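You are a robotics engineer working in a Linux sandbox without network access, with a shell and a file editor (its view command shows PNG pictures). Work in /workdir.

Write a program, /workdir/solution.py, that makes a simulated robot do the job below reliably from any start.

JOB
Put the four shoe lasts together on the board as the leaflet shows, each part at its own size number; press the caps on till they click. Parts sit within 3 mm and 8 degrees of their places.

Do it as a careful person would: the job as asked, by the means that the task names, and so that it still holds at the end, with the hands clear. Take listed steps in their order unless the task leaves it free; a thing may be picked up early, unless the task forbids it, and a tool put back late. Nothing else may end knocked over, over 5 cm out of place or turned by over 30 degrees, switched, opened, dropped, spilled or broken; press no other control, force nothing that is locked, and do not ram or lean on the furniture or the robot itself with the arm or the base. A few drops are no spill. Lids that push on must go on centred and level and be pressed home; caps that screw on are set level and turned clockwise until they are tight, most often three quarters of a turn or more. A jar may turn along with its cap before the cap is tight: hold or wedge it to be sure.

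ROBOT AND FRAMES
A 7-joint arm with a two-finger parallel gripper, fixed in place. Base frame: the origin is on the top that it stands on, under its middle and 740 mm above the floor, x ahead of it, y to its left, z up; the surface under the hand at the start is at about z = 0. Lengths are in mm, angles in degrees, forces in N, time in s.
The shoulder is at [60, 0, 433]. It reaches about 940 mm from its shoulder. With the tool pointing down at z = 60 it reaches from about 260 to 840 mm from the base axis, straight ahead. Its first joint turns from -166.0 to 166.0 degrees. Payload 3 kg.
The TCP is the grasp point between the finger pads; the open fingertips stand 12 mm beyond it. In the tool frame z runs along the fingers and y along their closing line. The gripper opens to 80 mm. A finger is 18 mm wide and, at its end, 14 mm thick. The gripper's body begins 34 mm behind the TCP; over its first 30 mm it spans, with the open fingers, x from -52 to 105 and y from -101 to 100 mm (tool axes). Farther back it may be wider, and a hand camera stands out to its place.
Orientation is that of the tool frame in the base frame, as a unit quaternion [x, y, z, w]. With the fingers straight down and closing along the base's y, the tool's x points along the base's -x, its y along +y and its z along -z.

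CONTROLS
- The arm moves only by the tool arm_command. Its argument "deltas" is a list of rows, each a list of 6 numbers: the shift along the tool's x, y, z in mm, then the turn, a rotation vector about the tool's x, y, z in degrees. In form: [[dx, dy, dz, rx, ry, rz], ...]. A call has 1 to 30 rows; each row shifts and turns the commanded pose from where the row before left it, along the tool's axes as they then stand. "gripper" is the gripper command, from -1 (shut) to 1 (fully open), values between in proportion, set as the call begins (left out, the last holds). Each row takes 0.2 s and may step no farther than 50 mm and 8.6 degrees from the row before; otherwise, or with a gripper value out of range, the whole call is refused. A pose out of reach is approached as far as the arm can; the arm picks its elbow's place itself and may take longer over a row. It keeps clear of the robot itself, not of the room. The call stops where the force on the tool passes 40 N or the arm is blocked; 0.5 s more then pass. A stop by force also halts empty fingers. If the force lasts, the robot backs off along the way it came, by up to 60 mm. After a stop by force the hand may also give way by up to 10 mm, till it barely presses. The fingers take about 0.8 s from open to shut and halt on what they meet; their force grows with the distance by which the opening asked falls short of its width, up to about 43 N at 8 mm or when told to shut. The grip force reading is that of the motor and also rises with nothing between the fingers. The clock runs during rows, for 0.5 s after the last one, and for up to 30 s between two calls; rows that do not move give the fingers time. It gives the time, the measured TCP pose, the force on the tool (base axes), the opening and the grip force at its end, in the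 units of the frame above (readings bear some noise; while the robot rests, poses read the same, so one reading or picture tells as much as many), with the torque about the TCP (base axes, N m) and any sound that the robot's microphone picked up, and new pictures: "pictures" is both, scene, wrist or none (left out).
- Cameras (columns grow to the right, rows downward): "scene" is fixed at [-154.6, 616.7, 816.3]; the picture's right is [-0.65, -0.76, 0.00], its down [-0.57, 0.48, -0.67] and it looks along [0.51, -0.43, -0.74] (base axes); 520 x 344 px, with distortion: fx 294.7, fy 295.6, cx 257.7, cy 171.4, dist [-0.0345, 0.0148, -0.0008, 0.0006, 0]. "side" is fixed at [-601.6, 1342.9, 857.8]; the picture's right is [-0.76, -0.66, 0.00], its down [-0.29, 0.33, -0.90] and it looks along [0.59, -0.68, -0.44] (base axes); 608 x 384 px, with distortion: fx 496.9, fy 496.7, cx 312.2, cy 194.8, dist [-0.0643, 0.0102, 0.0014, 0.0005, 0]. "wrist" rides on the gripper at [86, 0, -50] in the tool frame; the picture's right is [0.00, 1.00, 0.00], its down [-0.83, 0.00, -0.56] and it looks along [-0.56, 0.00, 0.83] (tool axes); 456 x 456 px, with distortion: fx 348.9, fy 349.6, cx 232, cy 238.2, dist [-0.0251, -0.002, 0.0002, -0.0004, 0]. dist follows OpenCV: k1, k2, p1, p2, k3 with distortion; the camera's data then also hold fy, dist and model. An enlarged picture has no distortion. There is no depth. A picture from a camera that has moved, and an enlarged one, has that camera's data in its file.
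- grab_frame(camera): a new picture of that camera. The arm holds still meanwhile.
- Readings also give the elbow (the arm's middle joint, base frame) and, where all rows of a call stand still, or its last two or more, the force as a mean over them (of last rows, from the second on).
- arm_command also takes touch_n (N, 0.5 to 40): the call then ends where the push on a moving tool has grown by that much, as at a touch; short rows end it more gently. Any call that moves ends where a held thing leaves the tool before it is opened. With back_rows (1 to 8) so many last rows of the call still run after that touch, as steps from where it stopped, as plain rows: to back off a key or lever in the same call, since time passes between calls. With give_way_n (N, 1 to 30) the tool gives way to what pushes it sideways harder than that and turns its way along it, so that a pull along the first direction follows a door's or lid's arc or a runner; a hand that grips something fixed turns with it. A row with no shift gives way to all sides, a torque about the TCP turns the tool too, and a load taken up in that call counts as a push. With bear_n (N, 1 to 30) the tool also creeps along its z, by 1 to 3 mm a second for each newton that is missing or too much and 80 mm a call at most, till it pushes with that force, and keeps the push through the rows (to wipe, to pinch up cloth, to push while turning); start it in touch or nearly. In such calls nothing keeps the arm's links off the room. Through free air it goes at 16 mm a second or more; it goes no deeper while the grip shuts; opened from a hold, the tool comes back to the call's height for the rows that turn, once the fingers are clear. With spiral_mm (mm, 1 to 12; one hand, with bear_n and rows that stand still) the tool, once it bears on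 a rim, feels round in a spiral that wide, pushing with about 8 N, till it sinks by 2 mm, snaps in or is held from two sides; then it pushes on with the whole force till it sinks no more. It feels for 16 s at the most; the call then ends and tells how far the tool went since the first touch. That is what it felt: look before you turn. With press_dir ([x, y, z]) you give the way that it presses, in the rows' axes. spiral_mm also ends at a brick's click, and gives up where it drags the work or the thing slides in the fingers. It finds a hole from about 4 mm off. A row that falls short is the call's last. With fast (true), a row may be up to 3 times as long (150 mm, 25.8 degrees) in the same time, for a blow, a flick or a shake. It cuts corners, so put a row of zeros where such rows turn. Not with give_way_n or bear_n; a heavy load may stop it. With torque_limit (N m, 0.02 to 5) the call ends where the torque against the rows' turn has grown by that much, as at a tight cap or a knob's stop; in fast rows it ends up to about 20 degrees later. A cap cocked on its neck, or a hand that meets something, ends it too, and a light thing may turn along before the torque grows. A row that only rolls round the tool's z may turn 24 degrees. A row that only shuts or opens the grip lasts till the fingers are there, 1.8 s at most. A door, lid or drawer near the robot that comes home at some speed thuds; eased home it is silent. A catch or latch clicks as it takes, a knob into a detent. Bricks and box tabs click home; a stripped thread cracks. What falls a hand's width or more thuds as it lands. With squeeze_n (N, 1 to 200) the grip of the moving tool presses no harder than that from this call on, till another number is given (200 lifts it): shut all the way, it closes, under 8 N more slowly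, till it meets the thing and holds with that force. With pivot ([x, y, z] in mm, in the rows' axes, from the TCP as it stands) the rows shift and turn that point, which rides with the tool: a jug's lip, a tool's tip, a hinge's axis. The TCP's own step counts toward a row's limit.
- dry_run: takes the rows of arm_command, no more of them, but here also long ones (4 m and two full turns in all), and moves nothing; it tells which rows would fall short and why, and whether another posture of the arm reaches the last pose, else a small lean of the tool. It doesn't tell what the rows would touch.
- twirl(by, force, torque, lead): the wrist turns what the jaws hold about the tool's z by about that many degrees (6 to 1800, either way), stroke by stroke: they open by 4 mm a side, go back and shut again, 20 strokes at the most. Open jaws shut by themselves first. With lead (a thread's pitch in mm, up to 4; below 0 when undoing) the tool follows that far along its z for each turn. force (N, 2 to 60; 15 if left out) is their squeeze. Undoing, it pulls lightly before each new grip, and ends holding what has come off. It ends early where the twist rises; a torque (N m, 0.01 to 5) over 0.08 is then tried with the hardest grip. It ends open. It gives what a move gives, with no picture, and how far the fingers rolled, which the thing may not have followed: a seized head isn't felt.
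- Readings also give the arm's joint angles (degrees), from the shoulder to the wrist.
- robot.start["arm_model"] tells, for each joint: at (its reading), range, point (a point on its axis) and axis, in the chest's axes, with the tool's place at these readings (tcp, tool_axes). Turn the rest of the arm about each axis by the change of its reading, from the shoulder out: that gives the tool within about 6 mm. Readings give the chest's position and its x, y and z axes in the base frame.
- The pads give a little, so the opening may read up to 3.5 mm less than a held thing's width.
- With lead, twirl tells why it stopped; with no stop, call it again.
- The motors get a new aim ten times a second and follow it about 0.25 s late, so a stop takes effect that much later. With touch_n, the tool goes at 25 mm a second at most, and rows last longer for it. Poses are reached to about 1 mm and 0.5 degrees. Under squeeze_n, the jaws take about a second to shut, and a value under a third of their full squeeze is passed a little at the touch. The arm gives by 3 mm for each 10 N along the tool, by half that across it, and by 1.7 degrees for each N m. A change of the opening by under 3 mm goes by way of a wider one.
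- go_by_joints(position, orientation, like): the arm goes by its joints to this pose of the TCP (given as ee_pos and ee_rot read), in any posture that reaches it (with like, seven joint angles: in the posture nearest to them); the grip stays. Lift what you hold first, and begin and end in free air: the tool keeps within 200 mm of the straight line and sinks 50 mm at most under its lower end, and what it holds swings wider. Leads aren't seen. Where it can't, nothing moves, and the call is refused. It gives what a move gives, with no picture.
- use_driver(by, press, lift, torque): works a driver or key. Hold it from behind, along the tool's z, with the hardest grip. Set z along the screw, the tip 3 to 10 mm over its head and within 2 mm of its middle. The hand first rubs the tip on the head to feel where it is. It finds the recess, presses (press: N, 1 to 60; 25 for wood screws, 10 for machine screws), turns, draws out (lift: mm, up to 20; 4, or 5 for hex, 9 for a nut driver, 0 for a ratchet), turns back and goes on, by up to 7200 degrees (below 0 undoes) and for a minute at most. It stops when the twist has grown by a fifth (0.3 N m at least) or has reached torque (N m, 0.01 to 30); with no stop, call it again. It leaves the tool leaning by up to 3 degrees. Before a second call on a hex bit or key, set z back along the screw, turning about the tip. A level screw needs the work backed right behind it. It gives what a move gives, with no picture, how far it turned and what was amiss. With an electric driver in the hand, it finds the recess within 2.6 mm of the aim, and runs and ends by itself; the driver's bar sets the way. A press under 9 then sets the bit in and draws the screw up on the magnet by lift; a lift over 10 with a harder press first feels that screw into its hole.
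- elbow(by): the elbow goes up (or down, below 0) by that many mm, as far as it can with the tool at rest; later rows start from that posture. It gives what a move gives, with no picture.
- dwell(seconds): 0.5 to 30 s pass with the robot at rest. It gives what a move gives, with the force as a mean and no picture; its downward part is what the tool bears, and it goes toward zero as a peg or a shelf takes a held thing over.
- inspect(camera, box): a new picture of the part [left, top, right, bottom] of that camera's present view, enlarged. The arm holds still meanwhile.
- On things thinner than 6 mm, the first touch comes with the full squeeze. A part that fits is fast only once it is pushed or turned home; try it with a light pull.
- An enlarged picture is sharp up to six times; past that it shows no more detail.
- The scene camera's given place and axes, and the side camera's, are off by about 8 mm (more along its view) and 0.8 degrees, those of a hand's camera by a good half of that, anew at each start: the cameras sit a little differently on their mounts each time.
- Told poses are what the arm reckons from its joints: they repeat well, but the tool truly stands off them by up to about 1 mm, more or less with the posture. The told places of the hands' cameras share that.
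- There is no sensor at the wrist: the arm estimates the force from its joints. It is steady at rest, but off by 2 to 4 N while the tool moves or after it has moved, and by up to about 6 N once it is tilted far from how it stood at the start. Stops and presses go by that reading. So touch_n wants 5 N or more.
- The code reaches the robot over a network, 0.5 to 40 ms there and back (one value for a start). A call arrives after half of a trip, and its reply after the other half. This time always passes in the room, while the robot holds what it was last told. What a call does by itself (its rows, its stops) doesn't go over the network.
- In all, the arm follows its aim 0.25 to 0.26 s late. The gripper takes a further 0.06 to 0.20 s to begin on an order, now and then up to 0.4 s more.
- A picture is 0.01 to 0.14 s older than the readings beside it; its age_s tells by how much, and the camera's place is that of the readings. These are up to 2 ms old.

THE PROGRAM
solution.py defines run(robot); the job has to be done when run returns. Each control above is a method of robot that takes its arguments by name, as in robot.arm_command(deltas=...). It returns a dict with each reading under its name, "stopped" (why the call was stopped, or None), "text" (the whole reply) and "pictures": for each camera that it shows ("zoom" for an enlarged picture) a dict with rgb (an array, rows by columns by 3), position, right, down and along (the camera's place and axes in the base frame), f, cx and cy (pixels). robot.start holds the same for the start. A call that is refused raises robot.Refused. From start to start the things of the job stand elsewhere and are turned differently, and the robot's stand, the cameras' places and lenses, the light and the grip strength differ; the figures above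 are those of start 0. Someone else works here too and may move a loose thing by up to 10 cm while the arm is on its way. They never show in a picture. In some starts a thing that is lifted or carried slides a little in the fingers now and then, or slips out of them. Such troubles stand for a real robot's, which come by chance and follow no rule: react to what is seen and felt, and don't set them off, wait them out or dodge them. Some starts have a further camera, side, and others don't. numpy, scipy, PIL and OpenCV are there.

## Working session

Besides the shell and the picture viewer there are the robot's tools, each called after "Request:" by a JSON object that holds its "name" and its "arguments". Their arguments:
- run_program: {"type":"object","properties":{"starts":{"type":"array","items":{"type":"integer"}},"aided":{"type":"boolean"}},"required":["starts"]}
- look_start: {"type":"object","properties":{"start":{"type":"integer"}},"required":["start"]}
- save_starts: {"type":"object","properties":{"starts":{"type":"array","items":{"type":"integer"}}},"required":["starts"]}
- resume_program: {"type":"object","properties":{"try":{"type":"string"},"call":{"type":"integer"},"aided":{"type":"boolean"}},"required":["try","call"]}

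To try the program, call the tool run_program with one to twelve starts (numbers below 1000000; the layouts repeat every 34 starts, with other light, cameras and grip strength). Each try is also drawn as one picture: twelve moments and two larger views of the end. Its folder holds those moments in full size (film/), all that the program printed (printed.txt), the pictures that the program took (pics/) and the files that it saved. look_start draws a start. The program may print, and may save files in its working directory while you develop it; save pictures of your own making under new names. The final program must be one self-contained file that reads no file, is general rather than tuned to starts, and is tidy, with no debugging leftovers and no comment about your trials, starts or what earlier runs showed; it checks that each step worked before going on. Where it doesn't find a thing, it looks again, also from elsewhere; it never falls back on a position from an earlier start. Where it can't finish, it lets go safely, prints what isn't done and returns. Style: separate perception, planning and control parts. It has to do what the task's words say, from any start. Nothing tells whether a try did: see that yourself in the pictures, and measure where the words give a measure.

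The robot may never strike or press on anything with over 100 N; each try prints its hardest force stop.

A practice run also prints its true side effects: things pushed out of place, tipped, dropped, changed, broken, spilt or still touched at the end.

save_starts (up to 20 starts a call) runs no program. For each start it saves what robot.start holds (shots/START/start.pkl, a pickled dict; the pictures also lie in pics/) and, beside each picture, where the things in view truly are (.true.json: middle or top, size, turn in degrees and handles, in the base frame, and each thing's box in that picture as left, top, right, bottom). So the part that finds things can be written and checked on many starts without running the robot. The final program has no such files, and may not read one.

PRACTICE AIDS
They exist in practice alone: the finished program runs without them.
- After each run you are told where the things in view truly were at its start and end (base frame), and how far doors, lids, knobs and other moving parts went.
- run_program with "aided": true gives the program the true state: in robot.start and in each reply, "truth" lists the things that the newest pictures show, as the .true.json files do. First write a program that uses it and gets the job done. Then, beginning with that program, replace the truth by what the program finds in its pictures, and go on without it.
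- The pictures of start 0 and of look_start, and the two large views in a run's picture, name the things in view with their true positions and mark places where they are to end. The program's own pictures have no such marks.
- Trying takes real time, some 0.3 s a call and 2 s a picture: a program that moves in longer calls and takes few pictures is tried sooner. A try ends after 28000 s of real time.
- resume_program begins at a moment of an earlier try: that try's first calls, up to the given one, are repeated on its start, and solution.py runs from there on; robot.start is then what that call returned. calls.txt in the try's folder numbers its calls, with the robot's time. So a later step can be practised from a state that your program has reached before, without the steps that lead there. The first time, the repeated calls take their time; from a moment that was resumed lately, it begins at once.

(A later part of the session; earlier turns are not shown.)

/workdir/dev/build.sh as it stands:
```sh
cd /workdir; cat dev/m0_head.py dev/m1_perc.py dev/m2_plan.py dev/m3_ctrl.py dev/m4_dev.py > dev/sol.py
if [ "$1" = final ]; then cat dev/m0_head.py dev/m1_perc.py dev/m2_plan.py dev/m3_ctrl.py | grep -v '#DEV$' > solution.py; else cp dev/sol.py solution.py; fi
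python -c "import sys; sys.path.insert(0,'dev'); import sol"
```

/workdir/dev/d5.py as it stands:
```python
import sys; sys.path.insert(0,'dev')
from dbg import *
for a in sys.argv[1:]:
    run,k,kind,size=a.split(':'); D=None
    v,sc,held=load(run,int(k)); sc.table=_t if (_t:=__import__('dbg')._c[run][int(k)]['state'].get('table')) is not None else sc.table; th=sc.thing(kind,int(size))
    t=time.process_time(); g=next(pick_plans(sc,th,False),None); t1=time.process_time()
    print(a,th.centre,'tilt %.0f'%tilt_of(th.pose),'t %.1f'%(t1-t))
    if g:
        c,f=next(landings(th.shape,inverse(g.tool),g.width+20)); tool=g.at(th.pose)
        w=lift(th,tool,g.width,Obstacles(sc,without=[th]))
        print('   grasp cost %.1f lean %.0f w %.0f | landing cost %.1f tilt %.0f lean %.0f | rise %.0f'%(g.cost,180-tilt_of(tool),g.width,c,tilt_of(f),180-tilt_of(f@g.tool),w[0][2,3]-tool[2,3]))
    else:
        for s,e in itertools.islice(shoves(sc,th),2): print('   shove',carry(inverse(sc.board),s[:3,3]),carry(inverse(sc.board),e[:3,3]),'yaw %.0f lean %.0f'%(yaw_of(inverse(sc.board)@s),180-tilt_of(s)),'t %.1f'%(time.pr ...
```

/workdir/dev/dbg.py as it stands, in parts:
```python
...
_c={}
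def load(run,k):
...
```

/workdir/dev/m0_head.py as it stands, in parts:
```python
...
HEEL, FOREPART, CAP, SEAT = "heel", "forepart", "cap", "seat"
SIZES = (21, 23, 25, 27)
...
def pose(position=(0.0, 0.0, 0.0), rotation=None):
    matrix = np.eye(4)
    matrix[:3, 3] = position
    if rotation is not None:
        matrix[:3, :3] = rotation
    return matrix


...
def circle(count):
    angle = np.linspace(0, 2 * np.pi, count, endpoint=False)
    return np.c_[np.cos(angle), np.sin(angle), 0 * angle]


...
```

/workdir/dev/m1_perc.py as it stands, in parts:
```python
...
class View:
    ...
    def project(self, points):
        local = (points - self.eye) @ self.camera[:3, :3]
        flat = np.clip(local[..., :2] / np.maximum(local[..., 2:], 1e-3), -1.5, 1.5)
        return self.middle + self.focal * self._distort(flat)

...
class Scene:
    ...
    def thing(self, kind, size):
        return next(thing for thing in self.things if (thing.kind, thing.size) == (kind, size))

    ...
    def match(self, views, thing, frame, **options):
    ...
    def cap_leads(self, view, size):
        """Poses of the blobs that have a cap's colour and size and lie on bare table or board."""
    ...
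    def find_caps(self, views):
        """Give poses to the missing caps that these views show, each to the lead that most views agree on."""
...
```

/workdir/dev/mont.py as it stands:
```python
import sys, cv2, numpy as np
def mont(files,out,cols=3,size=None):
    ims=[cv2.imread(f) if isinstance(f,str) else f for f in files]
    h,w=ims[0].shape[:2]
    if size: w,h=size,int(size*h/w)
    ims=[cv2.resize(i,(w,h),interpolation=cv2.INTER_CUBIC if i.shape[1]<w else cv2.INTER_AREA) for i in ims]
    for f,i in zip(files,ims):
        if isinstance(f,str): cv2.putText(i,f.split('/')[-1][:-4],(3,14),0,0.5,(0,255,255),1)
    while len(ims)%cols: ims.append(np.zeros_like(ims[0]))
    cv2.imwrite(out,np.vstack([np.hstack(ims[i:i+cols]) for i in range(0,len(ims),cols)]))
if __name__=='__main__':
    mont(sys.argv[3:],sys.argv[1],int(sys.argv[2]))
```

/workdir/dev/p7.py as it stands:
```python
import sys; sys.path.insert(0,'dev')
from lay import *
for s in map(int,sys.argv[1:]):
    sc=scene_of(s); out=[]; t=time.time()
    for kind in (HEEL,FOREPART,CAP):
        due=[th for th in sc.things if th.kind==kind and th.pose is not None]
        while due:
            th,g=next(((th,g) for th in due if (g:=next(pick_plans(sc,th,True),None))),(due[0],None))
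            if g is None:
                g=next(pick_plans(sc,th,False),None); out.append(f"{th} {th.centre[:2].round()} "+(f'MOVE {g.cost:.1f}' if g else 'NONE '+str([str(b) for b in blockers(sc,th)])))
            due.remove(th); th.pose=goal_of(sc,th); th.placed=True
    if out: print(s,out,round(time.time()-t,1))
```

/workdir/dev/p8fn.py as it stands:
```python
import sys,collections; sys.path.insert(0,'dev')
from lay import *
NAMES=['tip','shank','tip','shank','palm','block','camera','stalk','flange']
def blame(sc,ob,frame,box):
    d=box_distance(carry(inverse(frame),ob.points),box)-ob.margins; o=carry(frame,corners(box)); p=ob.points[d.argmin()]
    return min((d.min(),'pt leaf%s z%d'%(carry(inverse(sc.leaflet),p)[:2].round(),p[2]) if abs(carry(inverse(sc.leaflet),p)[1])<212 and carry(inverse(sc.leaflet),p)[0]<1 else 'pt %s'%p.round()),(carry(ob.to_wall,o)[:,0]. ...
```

```bash
cd /workdir && cat dev/m1_perc.py | sed -n 360,680p; cat dev/dbg.py; ls runs | tail -30
```

```text
    return CAP_COLOUR.get(thing.size) if thing.kind == CAP else greenness


def fit_pose(views, thing, frame, slack=RESTING, axes=None, reaches=(6, 3, 1.5, 1.5), hidden=None):
    """Move a pose onto the edges in the pictures. slack: how far it may go along and about the given axes."""
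    axes = np.eye(3) if axes is None else axes
    hidden = hidden or [np.zeros_like(view.green) for view in views]
    moved, match = np.zeros(6), Match(frame)
    for reach in reaches:
        centre = carry(frame, thing.shape.centre)
        found = [measure_outline(view, thing, frame, reach, mask) for view, mask in zip(views, hidden)]
        points, normals, gaps = (np.concatenate([one[k] for one in found]) for k in range(3))
        pixel = np.concatenate([np.linalg.norm(one[0] - view.eye, axis=1) / view.focal[0]
                                for one, view in zip(found, views)])
        valid = np.isfinite(gaps)
        if valid.sum() < 8:
            return Match(frame, 0.0, max(one[3] for one in found))
        slopes = np.c_[normals @ axes, np.radians(np.cross(points - centre, normals) @ axes)][valid]
        gaps, noise, step = gaps[valid], 0.25 + 0.35 * pixel[valid], np.zeros(6)
        for tolerance in (reach, reach / 2, reach / 4, reach / 4):
            weights = 0.1 / (noise ** 2 * (1 + (gaps - slopes @ step) ** 2 / (noise ** 2 + tolerance ** 2)) ** 2)
            step = np.linalg.solve(slopes.T * weights @ slopes + np.diag(1 / slack ** 2),
                                   slopes.T * weights @ gaps - moved / slack ** 2)
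        moved += step
        frame = shift(*(centre + axes @ step[:3])) @ turn(*(axes @ step[3:])) @ shift(*-centre) @ frame
        support = np.exp(-0.125 * ((gaps - slopes @ step) / noise) ** 2).sum() / len(valid)
        match = Match(frame, support, max(one[3] for one in found))
    return match


def blobs(mask, least):
    count, labels, stats, _ = cv2.connectedComponentsWithStats(mask.astype(np.uint8))
    return [labels == k for k in range(1, count) if stats[k, cv2.CC_STAT_AREA] >= least]


def blob_centre(blob):
    rows, columns = np.nonzero(blob)
    return np.array([columns.mean(), rows.mean()])


def tangent_planes(view, blob, unsure):
    """Planes through the eye that touch a blob where it is not cut short: rows of outward normal and offset."""
    outward = circle(36)[:, :2]
    pixels = cv2.findNonZero(blob.astype(np.uint8))[:, 0]
    touch = pixels[(pixels @ outward.T).argmax(axis=0)] + 0.5 * outward
    normals = unit(np.cross(view.rays(touch + outward[:, ::-1] * [-1, 1]), view.rays(touch)))
    return np.c_[normals, normals @ view.eye][view.inside(touch) & ~view.marked(touch + 2 * outward, unsure)]


@lru_cache(maxsize=None)
def attitudes(upright):
    """Rotations in even steps: all upright ones, or all there are."""
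    if upright:
        return np.array([turn(z=yaw)[:3, :3] for yaw in range(0, 360, 10)])
    downs = [turn(z=side)[:3, :3] @ turn(y=tilt)[:3, 2] for tilt in range(0, 181, 15)
             for side in np.linspace(0, 360, 4 * round(5 * np.sin(np.radians(tilt))) or 1, endpoint=False)]
    return np.array([(turn(z=yaw) @ levelling(down))[:3, :3] for down in downs for yaw in range(0, 360, 15)])


def guess_poses(planes, shape, ground, upright):
    """Poses on the ground that fit between the planes, each with its misfit (mm); the best first, no two alike."""
    rotations = attitudes(upright)
    firmness = 1e3 if upright else 1.0
    normals = np.vstack([planes[:, :3], [0, 0, -1]])
    weights = np.r_[np.ones(len(planes)), firmness]
    extents = np.array([(rotations @ point) @ normals.T for point in shape.hull], np.float32).max(axis=0)
    wanted = (np.r_[planes[:, 3], -ground] - extents) * weights
    places = np.linalg.lstsq(normals * weights[:, None], wanted.T, rcond=None)[0].T
    misfits = np.abs(places @ normals.T * weights - wanted).mean(axis=1)
    given = []
    for best in misfits.argsort():
        if all(np.trace(rotations[best].T @ other) < 2.7 for other in given):
            given.append(rotations[best])
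            yield misfits[best], pose(places[best], rotations[best])


def shows_number(view, end):
    """Whether the end of a cap that has this pose bears the number; the other end is plain round its hole."""
    rings = np.array([5.6, 6.4, 7.2])[:, None, None] * circle(48)
    colours = view.sample(view.project(carry(end, rings))).reshape(-1, 3)
    dark, light = np.percentile(colours, [6, 94], axis=0)
    return (light - dark).max() > 0.24 * light.max()


def lacks_seat(view, seat, hidden):
    """Whether the picture is plain green where the grey seat of a heel should be."""
    points = carry(seat, 4.5 * circle(8))
    if unit(view.eye - seat[:3, 3]) @ seat[:3, 2] < 0.3 or not view.shows(points).all():
        return False
    return view.marked(view.project(points), view.green & ~hidden).all()


def cap_mask(view, size):
    if size in CAP_COLOUR:
        return CAP_COLOUR[size](cv2.GaussianBlur(view.rgb, (0, 0), 0.7)) > 0.5
    paper = cv2.GaussianBlur(view.rgb.min(axis=2), (0, 0), 0.7)
    span = int(view.focal[0] * 4 * CAP_RADIUS / view.eye[2]) | 1
    ground = cv2.blur(cv2.morphologyEx(paper, cv2.MORPH_OPEN, np.ones((span, span))), (span, span))
    brightest = cv2.dilate(paper, np.ones((span, span)))
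    return (paper > 1.3 * ground + 8) & (paper > 0.62 * brightest) & (paper > 0.75 * view.rgb.max(axis=2))


def slack_at_rest(thing, frame):
    if thing.kind in (CAP, SEAT):
        return RESTING * [1, 1, 1, 1, 1, 1e-4 if abs(frame[2, 2]) > 0.9 else 1]
    return RESTING if tilt_of(frame) < 0.1 else np.maximum(RESTING, 1.5)


class Scene:
    """What is known of the table: the board, the leaflet, the wall and the twelve things."""

    def __init__(self, board, leaflet, wall):
        self.board, self.leaflet, self.wall = board, leaflet, wall
        self.things = [Thing(kind, size) for kind in (HEEL, FOREPART, CAP) for size in SIZES]
        self.table = carry(board, corners(BOARD_BOX))[:, :2]

    def thing(self, kind, size):
        return next(thing for thing in self.things if (thing.kind, thing.size) == (kind, size))

    def known(self, but=None):
        return [thing for thing in self.things if thing.pose is not None and thing is not but]

    def missing(self):
        return [thing for thing in self.things if thing.pose is None]

    def lane(self, size):
        return self.board @ shift(y=LANE_Y[size])

    def note_table(self):
        """Wherever a thing lies, there is table."""
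        self.table = np.vstack([self.table] + [thing.centre[:2] for thing in self.known()])

    def ground(self, points):
        """Height of the surface under one or more points."""
        return BOARD_TOP * (box_distance(carry(inverse(self.board), points)[..., :2], BOARD_BOX[:, :2]) < 0)

    def strays(self):
        """The loose things that have toppled, or lie on the board or between it and the leaflet."""
        zone = BOARD_BOX[:, :2] - [[100, 0], [0, 0]]
        return [thing for thing in self.known() if not thing.placed and (not thing.upright or box_distance(
            carry(inverse(self.board) @ thing.pose, thing.shape.hull)[:, :2], zone).min() < -8)]

    def off_table(self, point):
        """How far a point lies beyond what is known to be table."""
        return (ConvexHull(self.table).equations @ [*point[:2], 1.0]).max()

    def board_fittings(self):
        """The pegs and the heads of the bolts, as (pose, box) pairs."""
        pegs = [(self.lane(size) @ shift(x=peg_x(size)), PEG_BOX) for size in SIZES]
        return pegs + [(self.board @ shift(*bolt), BOLT_BOX) for bolt in BOLTS]

    def fixtures(self, view):
        """Mask of what might pass for a cap: labels, pegs, bolts, and the robot's stand and fingers."""
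        boxes = [(self.lane(size), LABEL_BOX) for size in SIZES] + self.board_fittings()
        boxes += [(np.eye(4), STAND_BOX), (np.eye(4), TRUNK_BOX)]
        return view.box_mask(boxes, 2) | view.box_mask(view.fingers, 6)

    def hidden(self, view, thing):
        """Mask of the pixels that tell nothing of this thing's outline."""
        if thing.kind in (CAP, SEAT):
            return np.zeros_like(view.green)
        return view.clutter(self.known(but=thing)) | leaflet_mask(view, self.leaflet)

    def match(self, views, thing, frame, **options):
        views = [view for view in views if view.inside(view.project(carry(frame, thing.shape.points))).any()]
        if not views:
            return Match(frame)
        options.setdefault("slack", slack_at_rest(thing, frame))
        hidden = [self.hidden(view, thing) for view in views]
        match = fit_pose(views, thing, frame, hidden=hidden, **options)
        if thing.kind == HEEL and any(lacks_seat(view, match.pose @ seat_on_heel(thing.size), mask)
                                      for view, mask in zip(views, hidden)):
            match.support /= 3
        return match

    def best_match(self, views, thing, frames, **options):
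        matches = (self.match(views, thing, frame, **options) for frame in frames)
        return max(matches, key=lambda match: match.support, default=Match(None))

    def follow(self, view, thing):
        """Correct a thing's pose by a picture. Returns whether the picture shows it there."""
        match = self.match([view], thing, thing.pose)
        log("  follow", thing, difference(thing.pose, match.pose), match.support, match.in_sight)  #DEV
        if seen := match.support > 0.5 and match.in_sight > 0.12:
            thing.pose = match.pose
        return seen

    def update(self, view):
        """Follow the loose things in a new picture, drop those that are gone, and look for the missing ones."""
        for thing in self.known():
            if thing.placed or view.shows(carry(thing.pose, thing.shape.points)).mean() < 0.6:
                continue
            behind = [other for other in self.known(but=thing) if other.kind != CAP]
            if thing.kind == CAP and view.marked(view.project(thing.centre[None]), view.clutter(behind))[0]:
                continue
            match = self.match([view], thing, thing.pose)
            if match.in_sight > 0.45 and match.support > 0.5:
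                thing.pose = match.pose
            elif match.in_sight > 0.45 and match.support < 0.35:
                thing.lose(upset=not thing.upright)
        self.find_parts([view], 0.78)
        self.find_caps([view])

    def part_leads(self, view):
        """The green blobs of a part's size that no known thing accounts for: mask, place and tangent planes."""
        taken = leaflet_mask(view, self.leaflet) | view.clutter(self.known())
        unsure = taken | view.box_mask(view.fingers, 3)
        for blob in blobs(ndimage.binary_opening(view.green & ~taken, iterations=2), 120):
            point = view.on_level(blob_centre(blob), 25.0)
            if 400 < blob.sum() * (np.linalg.norm(point - view.eye) / view.focal[0]) ** 2 < 14000:
                yield blob, point, tangent_planes(view, blob, unsure)

    def find_parts(self, views, least):
        """Give poses to the missing heels and foreparts that stand upright in these views with this much support."""
        wanted = [thing for thing in self.missing() if thing.kind != CAP and not thing.upset]
        leads = [(view, *lead) for view in views for lead in self.part_leads(view)] if wanted else []
        leads.sort(key=lambda lead: np.linalg.norm(blob_centre(lead[1]) - lead[0].middle))
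        finds = []
        for view, blob, point, planes in leads:
            if len(planes) < 18 or any(
                    (view.silhouette(thing.shape, match.pose) & blob).sum() > 0.5 * blob.sum()
                    for thing, match in (max(find.items(), key=lambda item: item[1].support) for find in finds)):
                continue
            guesses = [(misfit, thing, frame) for thing in wanted for misfit, frame in
                       itertools.islice(guess_poses(planes, thing.shape, self.ground(point), upright=True), 3)]
            tried = [(self.match([view], thing, frame), thing)
                     for _, thing, frame in sorted(guesses, key=lambda guess: guess[0])[:9]]
            best, alike = max(tried, key=lambda one: one[0].support)
            if best.support < 0.5 or best.in_sight < 0.5:
                continue
            find = {thing: self.match(views, thing, best.pose @ shift(*(alike.shape.centre - thing.shape.centre)[:2]))
                    for thing in wanted if thing.kind == alike.kind}
            if max(match.support for match in find.values()) > least:
                finds.append(find)
        support = np.array([[find[thing].support if thing in find else 0 for thing in wanted] for find in finds])
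        for row, column in zip(*linear_sum_assignment(-support.reshape(len(finds), len(wanted)))):
            if support[row, column] > least:
                wanted[column].pose = finds[row][wanted[column]].pose

    def cap_leads(self, view, size):
        """Poses of the blobs that have a cap's colour and size and lie on bare table or board."""
        taken = leaflet_mask(view, self.leaflet) | self.fixtures(view) | view.clutter(self.known())
        around = 2 * CAP_RADIUS * circle(24)
        for blob in blobs(ndimage.binary_fill_holes(ndimage.binary_closing(cap_mask(view, size) & ~taken)), 25):
            pixel = blob_centre(blob)
            height = self.ground(view.on_level(pixel, BOARD_TOP))
            point = view.on_level(pixel, height + 0.7 * CAP_HEIGHT)
            square_mm = (np.linalg.norm(point - view.eye) / view.focal[0]) ** 2
            disc = np.pi * cv2.minEnclosingCircle(cv2.findNonZero(blob.astype(np.uint8)))[1] ** 2
            ring = view.sample(view.project(point + around)[None])[0]
            bare = (np.ptp(ring, axis=1) < 0.18 * ring.max(axis=1) + 2) | (woodness(ring) > 0)
            even = np.abs(np.log((ring[:, 1] + 8) / (np.median(ring[:, 1]) + 8))) < 0.3
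            if 110 < blob.sum() * square_mm < 750 and blob.sum() > 0.5 * disc and (bare & even).mean() > 0.5:
                yield shift(*point[:2], height)

    def find_caps(self, views):
        """Give poses to the missing caps that these views show, each to the lead that most views agree on."""
        for cap in (thing for thing in self.missing() if thing.kind == CAP and not thing.upset):
            leads = [(view, frame) for view in views for frame in self.cap_leads(view, cap.size)]
            best = 0.0
            for _, frame in leads:
                witnesses = [view for view, other in leads if np.linalg.norm(other[:3, 3] - frame[:3, 3]) < CAP_RADIUS]
                match = self.match(witnesses, cap, frame)
                if match.support > 0.4 and match.support * len(witnesses) > best:
                    cap.pose, best = match.pose, match.support * len(witnesses)

    def leads(self, view, thing):
        """Places in a view at which a missing thing may lie."""
        if thing.kind == CAP:
            points = [carry(frame, thing.shape.centre) for frame in self.cap_leads(view, thing.size)]
        else:
            points = [point for _, point, _ in self.part_leads(view)]
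        return [point for point in points if self.off_table(point) < 300 and abs(heading(point - SHOULDER)) < 130]

    def identify(self, views, point):
        """Give its pose to the loose thing that several views show near a point, in whatever attitude it lies."""
        parts = [thing for thing in self.things if thing.kind != CAP and not thing.placed]
        planes = [planes for view in views for _, place, planes in self.part_leads(view)
                  if np.linalg.norm(place - point) < 45]
        if parts and len(planes) > 1:
            matches = {part: self.part_between(views, part, np.vstack(planes), self.ground(point)) for part in parts}
            part = max(parts, key=lambda one: matches[one].support)
            log(" identify", part, np.array([m.support for m in matches.values()]), tilt_of(matches[part].pose), matches[part].pose[:3, 3])  #DEV
            if matches[part].support > 0.7:
                part.pose, part.upset = self.settled(views, part, matches[part].pose), False
        for cap in (thing for thing in self.missing() if thing.kind == CAP):
            match = self.cap_near(views, cap, point)
            if match.support > 0.5:
                cap.pose, cap.upset = self.right_way_round(views, cap, match.pose), False
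            log(" identify", cap, match.support, cap.pose is not None and (tilt_of(cap.pose), cap.pose[:3, 3]))  #DEV

    def part_between(self, views, part, planes, ground):
        guesses = itertools.islice(guess_poses(planes, part.shape, ground, upright=False), 14)
        return self.best_match(views, part, [frame for _, frame in guesses], slack=FREE, reaches=(6, 4, 2, 1.5, 1.5))

    def settled(self, views, part, frame):
        """The pose with its sole flat on the ground if this one is close to that."""
        level = shift(*frame[:2, 3], self.ground(frame[:3, 3])) @ turn(z=heading(frame[:, 0]))
        return self.match(views, part, level).pose if np.abs(difference(level, frame)).max() < 3.5 else frame

    def cap_near(self, views, cap, point):
        """The best match of a cap that lies near a point, on either end or on its rim."""
        places = [place for view in views for place in self.leads(view, cap) if np.linalg.norm(place - point) < 25]
        if len(places) < 2:
            return Match(None)
        flat = shift(*np.median(places, axis=0)[:2], self.ground(point))
        on_rim = [flat @ shift(z=CAP_RADIUS) @ turn(z=yaw) @ turn(y=90) @ shift(z=-CAP_HEIGHT / 2)
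                  for yaw in range(0, 180, 20)]
        return self.best_match(views, cap, [flat] + on_rim, reaches=(4, 2, 1.5, 1.5))

    def right_way_round(self, views, cap, frame):
        """This pose of a cap or the one with its ends swapped, whichever has the number on the side where it is."""
        swap = shift(z=CAP_HEIGHT) @ turn(y=180)
        facing, view, seen = max(((unit(view.eye - one[:3, 3]) @ one[:3, 2], view, one)
                                  for view in views for one in (frame, frame @ swap)), key=lambda option: option[0])
        if facing < 0.35:
            return frame
        return seen if shows_number(view, self.match([view], cap, seen).pose @ shift(z=CAP_HEIGHT)) else seen @ swap
import sys,time,pickle; sys.path.insert(0,'dev')
import sol
from sol import *
from mont import mont
sol.log=lambda *a:None
np.set_printoptions(suppress=True,linewidth=200,precision=2)
_c={}
def load(run,k):
    if run not in _c: _c[run]=pickle.load(open(f'runs/{run}/views.pkl','rb'))
    d=_c[run][k]; v=View(d['pic'],d['opening']); v.opening=d['opening']; last=_c[run][-1]
    v.calibrate(last['mount']); v.balance(last['gains']); st=d['state']; sc=held=None
    if st:
        sc=Scene(st['board'],st['leaflet'],st.get('wall',st['leaflet']@shift(x=-193)))
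        for t,(a,b,p,pl) in zip(sc.things,st['things']): t.pose,t.placed=p,pl
        if st['held']: held=sc.thing(*st['held']); held.pose=v.tool@st['in_hand']
    return v,sc,held
def draw(v,items,scale=1.5,gain=1.3,reach=2):
    im=cv2.resize((v.rgb*gain).clip(0,255).astype(np.uint8)[...,::-1],None,fx=scale,fy=scale,interpolation=cv2.INTER_CUBIC)
    for th,T,hid in items:
        P,N,g,_=measure_outline(v,th,T,reach,np.zeros_like(v.green) if hid is None else hid)
        for p,n,e in zip(P,N,g):
            a=(v.project(p)+.5)*scale-.5
            if np.isfinite(e):
                b=(v.project(p+n*e*5)+.5)*scale-.5; cv2.line(im,tuple(np.round(a).astype(int)),tuple(np.round(b).astype(int)),(0,0,255) if e>0 else (255,200,0),1)
            else: cv2.circle(im,tuple(np.round(a).astype(int)),1,(255,0,255),-1)
    return im
def show(run,ks,out='pics/a.png',cols=3,scale=1.1,gain=1.3,model=True):
    ims=[]
    for k in ks:
        v,sc,held=load(run,k); im=draw(v,[(t,t.pose,sc.hidden(v,t)) for t in sc.known()] if sc and model else [],scale,gain)
        cv2.putText(im,str(k),(4,16),0,.6,(0,255,255),1); ims.append(im)
    mont(ims,out,cols)
if __name__=='__main__': show(sys.argv[1],list(map(int,sys.argv[2:])))
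014_start20
014_start3
014_start6
014_start9
015_start6
016_start1
016_start12
016_start20
016_start27
016_start3
016_start4
017_start1
017_start12
017_start4
018_start18
018_start2
018_start22
018_start27
018_start29
018_start7
019_start13
019_start15
019_start18
019_start22
019_start5
019_start7
020_start0
020_start1
020_start14
020_start8
```

```bash
cd /workdir && export OMP_NUM_THREADS=1 OPENBLAS_NUM_THREADS=1 && sh dev/build.sh && for a in 020_start8:134:forepart:21 020_start8:175:forepart:25 020_start14:229:cap:21 020_start14:236:cap:25 019_start7:36:heel:27 020_start8:273:cap:23 020_start8:267:cap:23; do timeout 200 python dev/d5.py $a 2>&1 | tail -3; done
```

```text
020_start8:134:forepart:21 [172.6  465.99  12.6 ] tilt 126 t 1.8
   grasp cost 4.7 lean 28 w 52 | landing cost 10.6 tilt 70 lean 61 | rise 10
020_start8:175:forepart:25 [480.96 -39.97   5.42] tilt 155 t 13.3
   grasp cost 1.2 lean 23 w 55 | landing cost 9.1 tilt 73 lean 65 | rise 10
020_start14:229:cap:21 [352.39 335.9    5.5 ] tilt 180 t 26.3
   grasp cost 3.2 lean 50 w 20 | landing cost 21.1 tilt 110 lean 20 | rise 10
020_start14:236:cap:25 [ 363.66 -277.27   10.  ] tilt 90 t 8.9
   grasp cost 1.2 lean 10 w 20 | landing cost 4.9 tilt 40 lean 40 | rise 10
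019_start7:36:heel:27 [ 137.53 -141.13   19.01] tilt 102 t 0.6
   grasp cost 8.6 lean 51 w 63 | landing cost 11.3 tilt 42 lean 57 | rise 10
    return np.asarray(points, float) @ frame[:3, :3].T + frame[:3, 3]
                                       ~~~~~^^^^^^^^
TypeError: 'NoneType' object is not subscriptable
    return np.asarray(points, float) @ frame[:3, :3].T + frame[:3, 3]
                                       ~~~~~^^^^^^^^
TypeError: 'NoneType' object is not subscriptable
```

```bash
cd /workdir && export OMP_NUM_THREADS=1 OPENBLAS_NUM_THREADS=1 && timeout 250 python dev/d3.py 020_start1 33 heel 21; timeout 250 python dev/d3.py 020_start8 77 heel 27; python dev/dbg.py 020_start1 31 32 33 && cp pics/a.png pics/b.png && python dev/dbg.py 020_start8 75 76 77
```

```text
[418.4   28.57  17.9 ] 70.48709052296424 [311.   179.02  14.  ] 179.99737175558639
    cost 3.7 yaw 2 up -0 roll -3 aside 7 | -5.3 pt leaf[-38. 130.] z66 block k4 | 82.8 pt leaf[-79. 160.] z139 wrist [ 17.  40.  -6. 148.  -5.  -8.  14.]
    cost 6.3 yaw 2 up -5 roll -3 aside 7 | -5.7 pt [336.  53.  72.] camera k4 | 73.1 pt [359. 139.  80.] forearm [ 18.  41.  -5. 149.   2. -15.  10.]
    cost 3.8 yaw 2 up -5 roll -3 aside 7 | -6.1 pt [329.  53.  72.] camera k4 | 70.3 pt [359. 139.  80.] forearm [ 18.  42.  -5. 150.   4. -16.   8.]
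    cost 0.7 yaw 2 up -0 roll -3 aside 0 | -6.6 pt [343.  47.  77.] camera k4 | 82.7 pt leaf[-79. 170.] z139 wrist [ 16.  40.  -6. 148.  -6.  -8.  14.]
    cost 1.7 yaw 2 up -0 roll -3 aside 0 | -6.6 pt [343.  47.  77.] camera k4 | 82.7 pt leaf[-79. 170.] z139 wrist [ 16.  40.  -6. 148.  -6.  -8.  14.]
    cost 6.2 yaw 2 up -0 roll -3 aside 7 | -7.3 pt leaf[-41. 130.] z72 block k4 | 77.5 pt leaf[-79. 160.] z139 wrist [ 16.  40.  -6. 147.  -7.  -7.  16.]
    cost 3.2 yaw 2 up -0 roll -3 aside 0 | -7.3 pt leaf[-41. 130.] z72 block k4 | 78.6 pt leaf[-79. 170.] z139 wrist [ 15.  40.  -6. 147.  -6.  -7.  14.]
    cost 4.2 yaw 2 up -0 roll -3 aside 0 | -7.3 pt leaf[-41. 130.] z72 block k4 | 78.6 pt leaf[-79. 170.] z139 wrist [ 15.  40.  -6. 147.  -6.  -7.  14.]
[396.57 316.22  33.07] 98.28391218810089 [304.64 206.06  14.  ] -135.05901663119906
    cost 3.1 yaw 41 up -0 roll -1 aside 0 | -2.5 pt [298. 274.  78.] camera k4 | 94.3 pt leaf[-75. -10.] z132 wrist [ 50.  41.  -2. 140.  -2.  -0.  10.]
    cost 4.1 yaw 41 up -0 roll -1 aside 0 | -2.5 pt [298. 274.  78.] camera k4 | 94.3 pt leaf[-75. -10.] z132 wrist [ 50.  41.  -2. 140.  -2.  -0.  10.]
    cost 3.2 yaw 41 up 5 roll -1 aside 0 | -6.1 pt leaf[-38. -80.] z66 block k4 | 83.2 pt leaf[-79. -10.] z139 wrist [ 49.  40.  -1. 137.  -1.   8.   8.]
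    cost 4.2 yaw 41 up 5 roll -1 aside 0 | -6.1 pt leaf[-38. -80.] z66 block k4 | 83.2 pt leaf[-79. -10.] z139 wrist [ 49.  40.  -1. 137.  -1.   8.   8.]
    cost 0.6 yaw 41 up -0 roll -1 aside 0 | -7.1 pt leaf[-41. -70.] z72 block k4 | 88.6 pt leaf[-79. -10.] z139 wrist [ 50.  41.  -2. 139.  -2.   1.  10.]
    cost 1.6 yaw 41 up -0 roll -1 aside 0 | -7.1 pt leaf[-41. -70.] z72 block k4 | 88.6 pt leaf[-79. -10.] z139 wrist [ 50.  41.  -2. 139.  -2.   1.  10.]
    cost 0.7 yaw 41 up -5 roll -1 aside 0 | -9.5 pt [288. 264.  78.] camera k4 | 87.6 pt [140. 215. 100.] forearm [ 52.  42.  -4. 141.  -3.  -7.  12.]
    cost 1.7 yaw 41 up -5 roll -1 aside 0 | -9.5 pt [288. 264.  78.] camera k4 | 87.6 pt [140. 215. 100.] forearm [ 52.  42.  -4. 141.  -3.  -7.  12.]
```

View /workdir/pics/b.png

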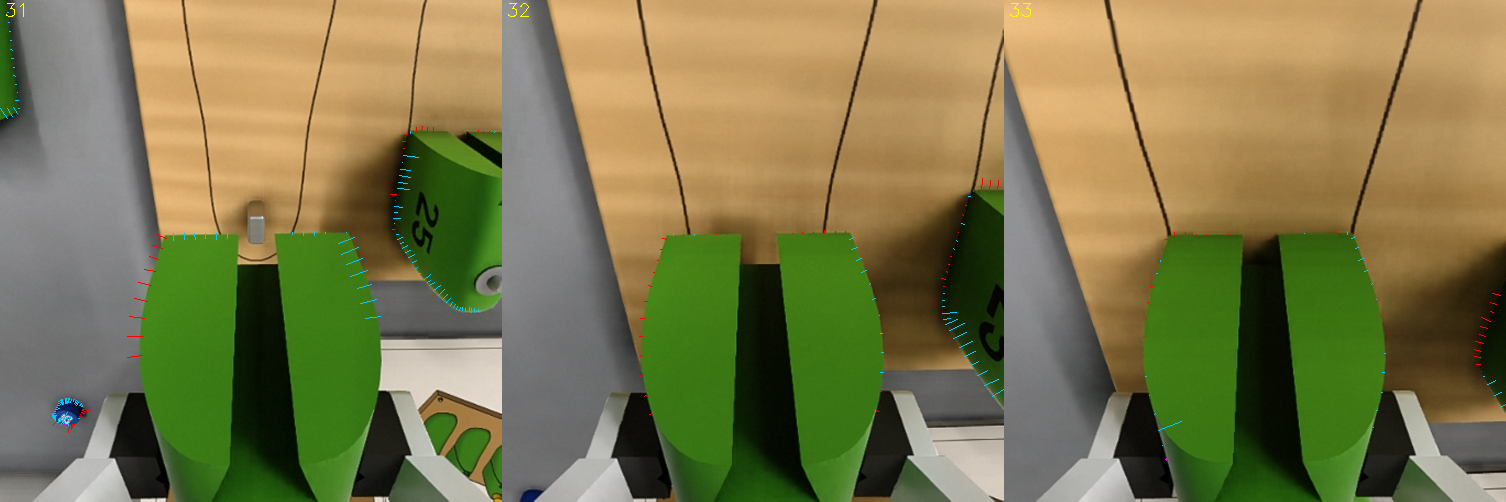

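View /workdir/pics/a.png

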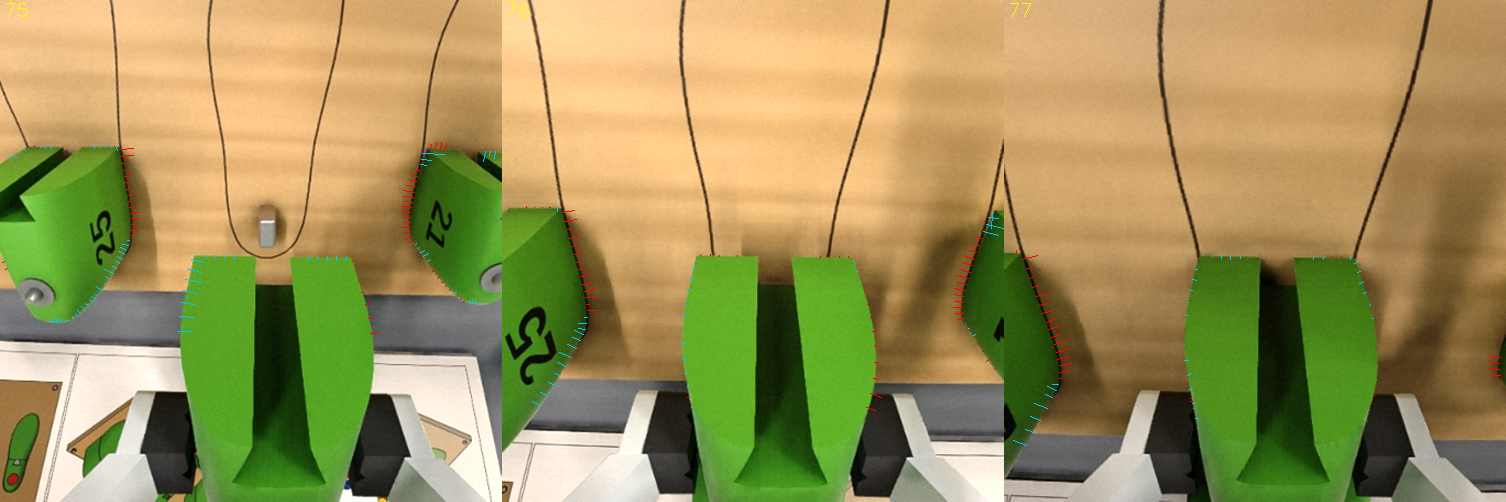

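```bash
cd /workdir && export OMP_NUM_THREADS=1 OPENBLAS_NUM_THREADS=1 && cat > dev/w1.py <<'E'
import sys; sys.path.insert(0,'dev')
from dbg import *
import glob,os,dbg
# white-cap leads
run='020_start14'
for k in range(165,186):
    v,sc,held=load(run,k); c=sc.thing(CAP,27); c.pose=None
    print(k,[f[:2,3].round() for f in sc.cap_leads(v,27)])
dbg._c.clear()
# surveys: all caps found?
for d in sorted(glob.glob('runs/01[6-9]_*')+glob.glob('runs/020_*')):
    r=os.path.basename(d)
    if not os.path.exists(d+'/views.pkl'): continue
    try:
        load(r,0); V=dbg._c[r]
        n=next(i for i,x in enumerate(V) if x['state'] and any(t[0]=='cap' and t[2] is not None for t in x['state']['things']))
        _,sc,_=load(r,n); old={t.size:t.pose for t in sc.things if t.kind==CAP}
        for t in sc.things:
            if t.kind==CAP: t.pose=None
        sc.find_caps([load(r,k)[0] for k in range(n)])
        print(r,n,[None if t.pose is None or old[t.size] is None else round(float(np.linalg.norm(t.pose[:3,3]-old[t.size][:3,3])),1) for t in sc.things if t.kind==CAP],[old[s] is not None for s in SIZES])
    except Exception as e: print(r,'ERR',repr(e))
    dbg._c.clear()
E
timeout 550 python dev/w1.py; awk 'length>120 && !/#DEV$/{print FILENAME": "FNR": "length}' dev/m[0-3]_*.py
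```

```text
165 [array([490., 235.])]
166 [array([483., 235.])]
167 [array([365., 185.]), array([459.,  68.])]
168 [array([ 366., -223.]), array([461.,  67.])]
169 []
170 [array([ 367., -223.]), array([ 463., -198.])]
171 [array([ 179., -186.])]
172 [array([ 366., -220.])]
173 [array([ 330., -222.])]
174 [array([ 367., -218.])]
175 [array([459.,  67.])]
176 [array([ 367., -231.]), array([460.,  68.])]
177 []
178 []
179 [array([374., 336.])]
180 [array([460.,  67.]), array([ 219., -226.])]
181 [array([461.,  66.])]
182 [array([460.,  65.])]
183 [array([460.,  66.])]
184 []
185 []
016_start1 10 [0.0, 0.0, 0.0, 0.0] [True, True, True, True]
016_start12 10 [0.0, 0.0, 0.0, 0.2] [True, True, True, True]
016_start20 10 [0.0, 0.0, 0.0, 0.0] [True, True, True, True]
016_start27 10 [0.0, 0.0, 0.0, 1064.3] [True, True, True, True]
016_start3 10 [0.0, 0.0, 0.0, 0.0] [True, True, True, True]
016_start4 10 [0.0, 0.0, 0.0, 0.0] [True, True, True, True]
017_start1 10 [0.0, 0.0, 0.0, 0.0] [True, True, True, True]
017_start12 10 [0.0, 0.0, 0.0, 0.5] [True, True, True, True]
017_start4 10 [0.0, 0.0, 0.0, 0.0] [True, True, True, True]
018_start18 10 [None, 0.0, 0.0, 0.2] [False, True, True, True]
018_start2 10 [0.0, 0.0, 0.0, 0.0] [True, True, True, True]
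018_start22 10 [0.0, 0.0, 0.0, 0.2] [True, True, True, True]
018_start27 10 [0.0, 0.0, 0.0, 0.2] [True, True, True, True]
018_start29 10 [0.0, 0.0, 0.0, 0.1] [True, True, True, True]
018_start7 10 [0.0, 0.4, 0.0, 0.2] [True, True, True, True]
019_start13 10 [0.0, 0.0, 0.0, 0.0] [True, True, True, True]
019_start15 10 [0.0, 0.0, 0.0, 0.1] [True, True, True, True]
019_start18 10 [None, 0.0, None, 0.0] [False, True, False, True]
019_start22 10 [0.0, 0.0, 0.0, 0.0] [True, True, True, True]
019_start5 10 [0.0, 0.0, 0.0, 0.0] [True, True, True, True]
019_start7 10 [0.0, 0.2, 0.0, 0.1] [True, True, True, True]
020_start0 10 [0.0, 0.0, 0.0, 0.0] [True, True, True, True]
020_start1 10 [0.1, 0.0, 0.0, 0.0] [True, True, True, True]
020_start14 10 [0.0, 0.0, 0.0, 0.0] [True, True, True, True]
020_start8 10 [0.0, 0.0, 0.0, 0.0] [True, True, True, True]
dev/m2_plan.py: 180: 122
dev/m2_plan.py: 297: 121
dev/m2_plan.py: 342: 123
dev/m2_plan.py: 471: 123
```

```bash
cd /workdir && export OMP_NUM_THREADS=1 OPENBLAS_NUM_THREADS=1 && timeout 560 python dev/p7.py $(seq 0 33) 2>&1 | tail -40
```

```text
2 ['heel 25 [587. 173.] MOVE 2.4'] 1.9
4 ['forepart 27 [ 383. -330.] MOVE 4.6'] 3.1
5 ['cap 27 [627. 418.] MOVE 3.1'] 4.4
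7 ['forepart 27 [ 398. -214.] MOVE 5.6', 'cap 21 [159. 117.] MOVE 3.0'] 8.9
9 ['forepart 21 [-122.  327.] MOVE 1.3'] 3.6
10 ['forepart 27 [ 374. -112.] MOVE 9.4'] 3.7
11 ['forepart 25 [ 664. -103.] MOVE 4.3'] 3.6
12 ['forepart 27 [ 366. -142.] MOVE 5.0'] 2.4
13 ['forepart 21 [615. 321.] MOVE 6.3'] 4.1
15 ['forepart 27 [ 400. -222.] MOVE 5.5', 'cap 27 [155. 224.] MOVE 3.1'] 6.2
18 ['heel 23 [220. 237.] MOVE 2.4', 'cap 27 [156.  74.] MOVE 3.2'] 7.0
20 ['forepart 25 [593. 411.] MOVE 5.5'] 2.5
22 ['forepart 23 [ 622. -322.] MOVE 8.8'] 4.3
28 ['heel 23 [-44. 275.] MOVE 2.8'] 2.6
29 ['cap 25 [ 588. -272.] MOVE 6.2'] 8.1
30 ['heel 23 [-85. 304.] MOVE 2.8'] 3.2
32 ['heel 21 [ 591. -356.] MOVE 4.8'] 2.6
33 ['forepart 27 [ 414. -163.] MOVE 5.5'] 2.1
```

```bash
cd /workdir && export OMP_NUM_THREADS=1 OPENBLAS_NUM_THREADS=1 && cat > dev/w2.py <<'E'
import sys; sys.path.insert(0,'dev')
from dbg import *
import dbg
r='016_start27'
_,sc,_=load(r,10); c=sc.thing(CAP,27); print('old',c.pose[:3,3]); c.pose=None
ims=[]
for k in range(10):
    v=load(r,k)[0]; L=list(sc.cap_leads(v,27)); print(k,[(f[:2,3].round(), round(sc.match([v],c,f).support,2)) for f in L])
    if L:
        im=v.rgb.clip(0,255).astype(np.uint8)[...,::-1].copy()
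        for f in L: cv2.circle(im,tuple(v.project(f[:3,3]).round().astype(int)),14,(0,0,255),1)
        ims.append(im)
for k in (168,170,171,173):
    v,sc,_=load('020_start14',k); sc.thing(CAP,27).pose=None; L=list(sc.cap_leads(v,27))
    im=v.rgb.clip(0,255).astype(np.uint8)[...,::-1].copy()
    for f in L: cv2.circle(im,tuple(v.project(f[:3,3]).round().astype(int)),14,(0,0,255),1)
    ims.append(im)
mont(ims,'pics/a.png',4)
E
python dev/w2.py
```

```text
old [565.82 481.97   0.  ]
0 [(array([-412.,  640.]), np.float64(0.37)), (array([-483.,  640.]), np.float64(0.84))]
1 []
2 [(array([566., 483.]), np.float64(0.61))]
3 []
4 [(array([ 134., -126.]), np.float64(0.2)), (array([712., -78.]), np.float64(0.57))]
5 [(array([ 423., -234.]), np.float64(0.36))]
6 []
7 []
8 []
9 []
```

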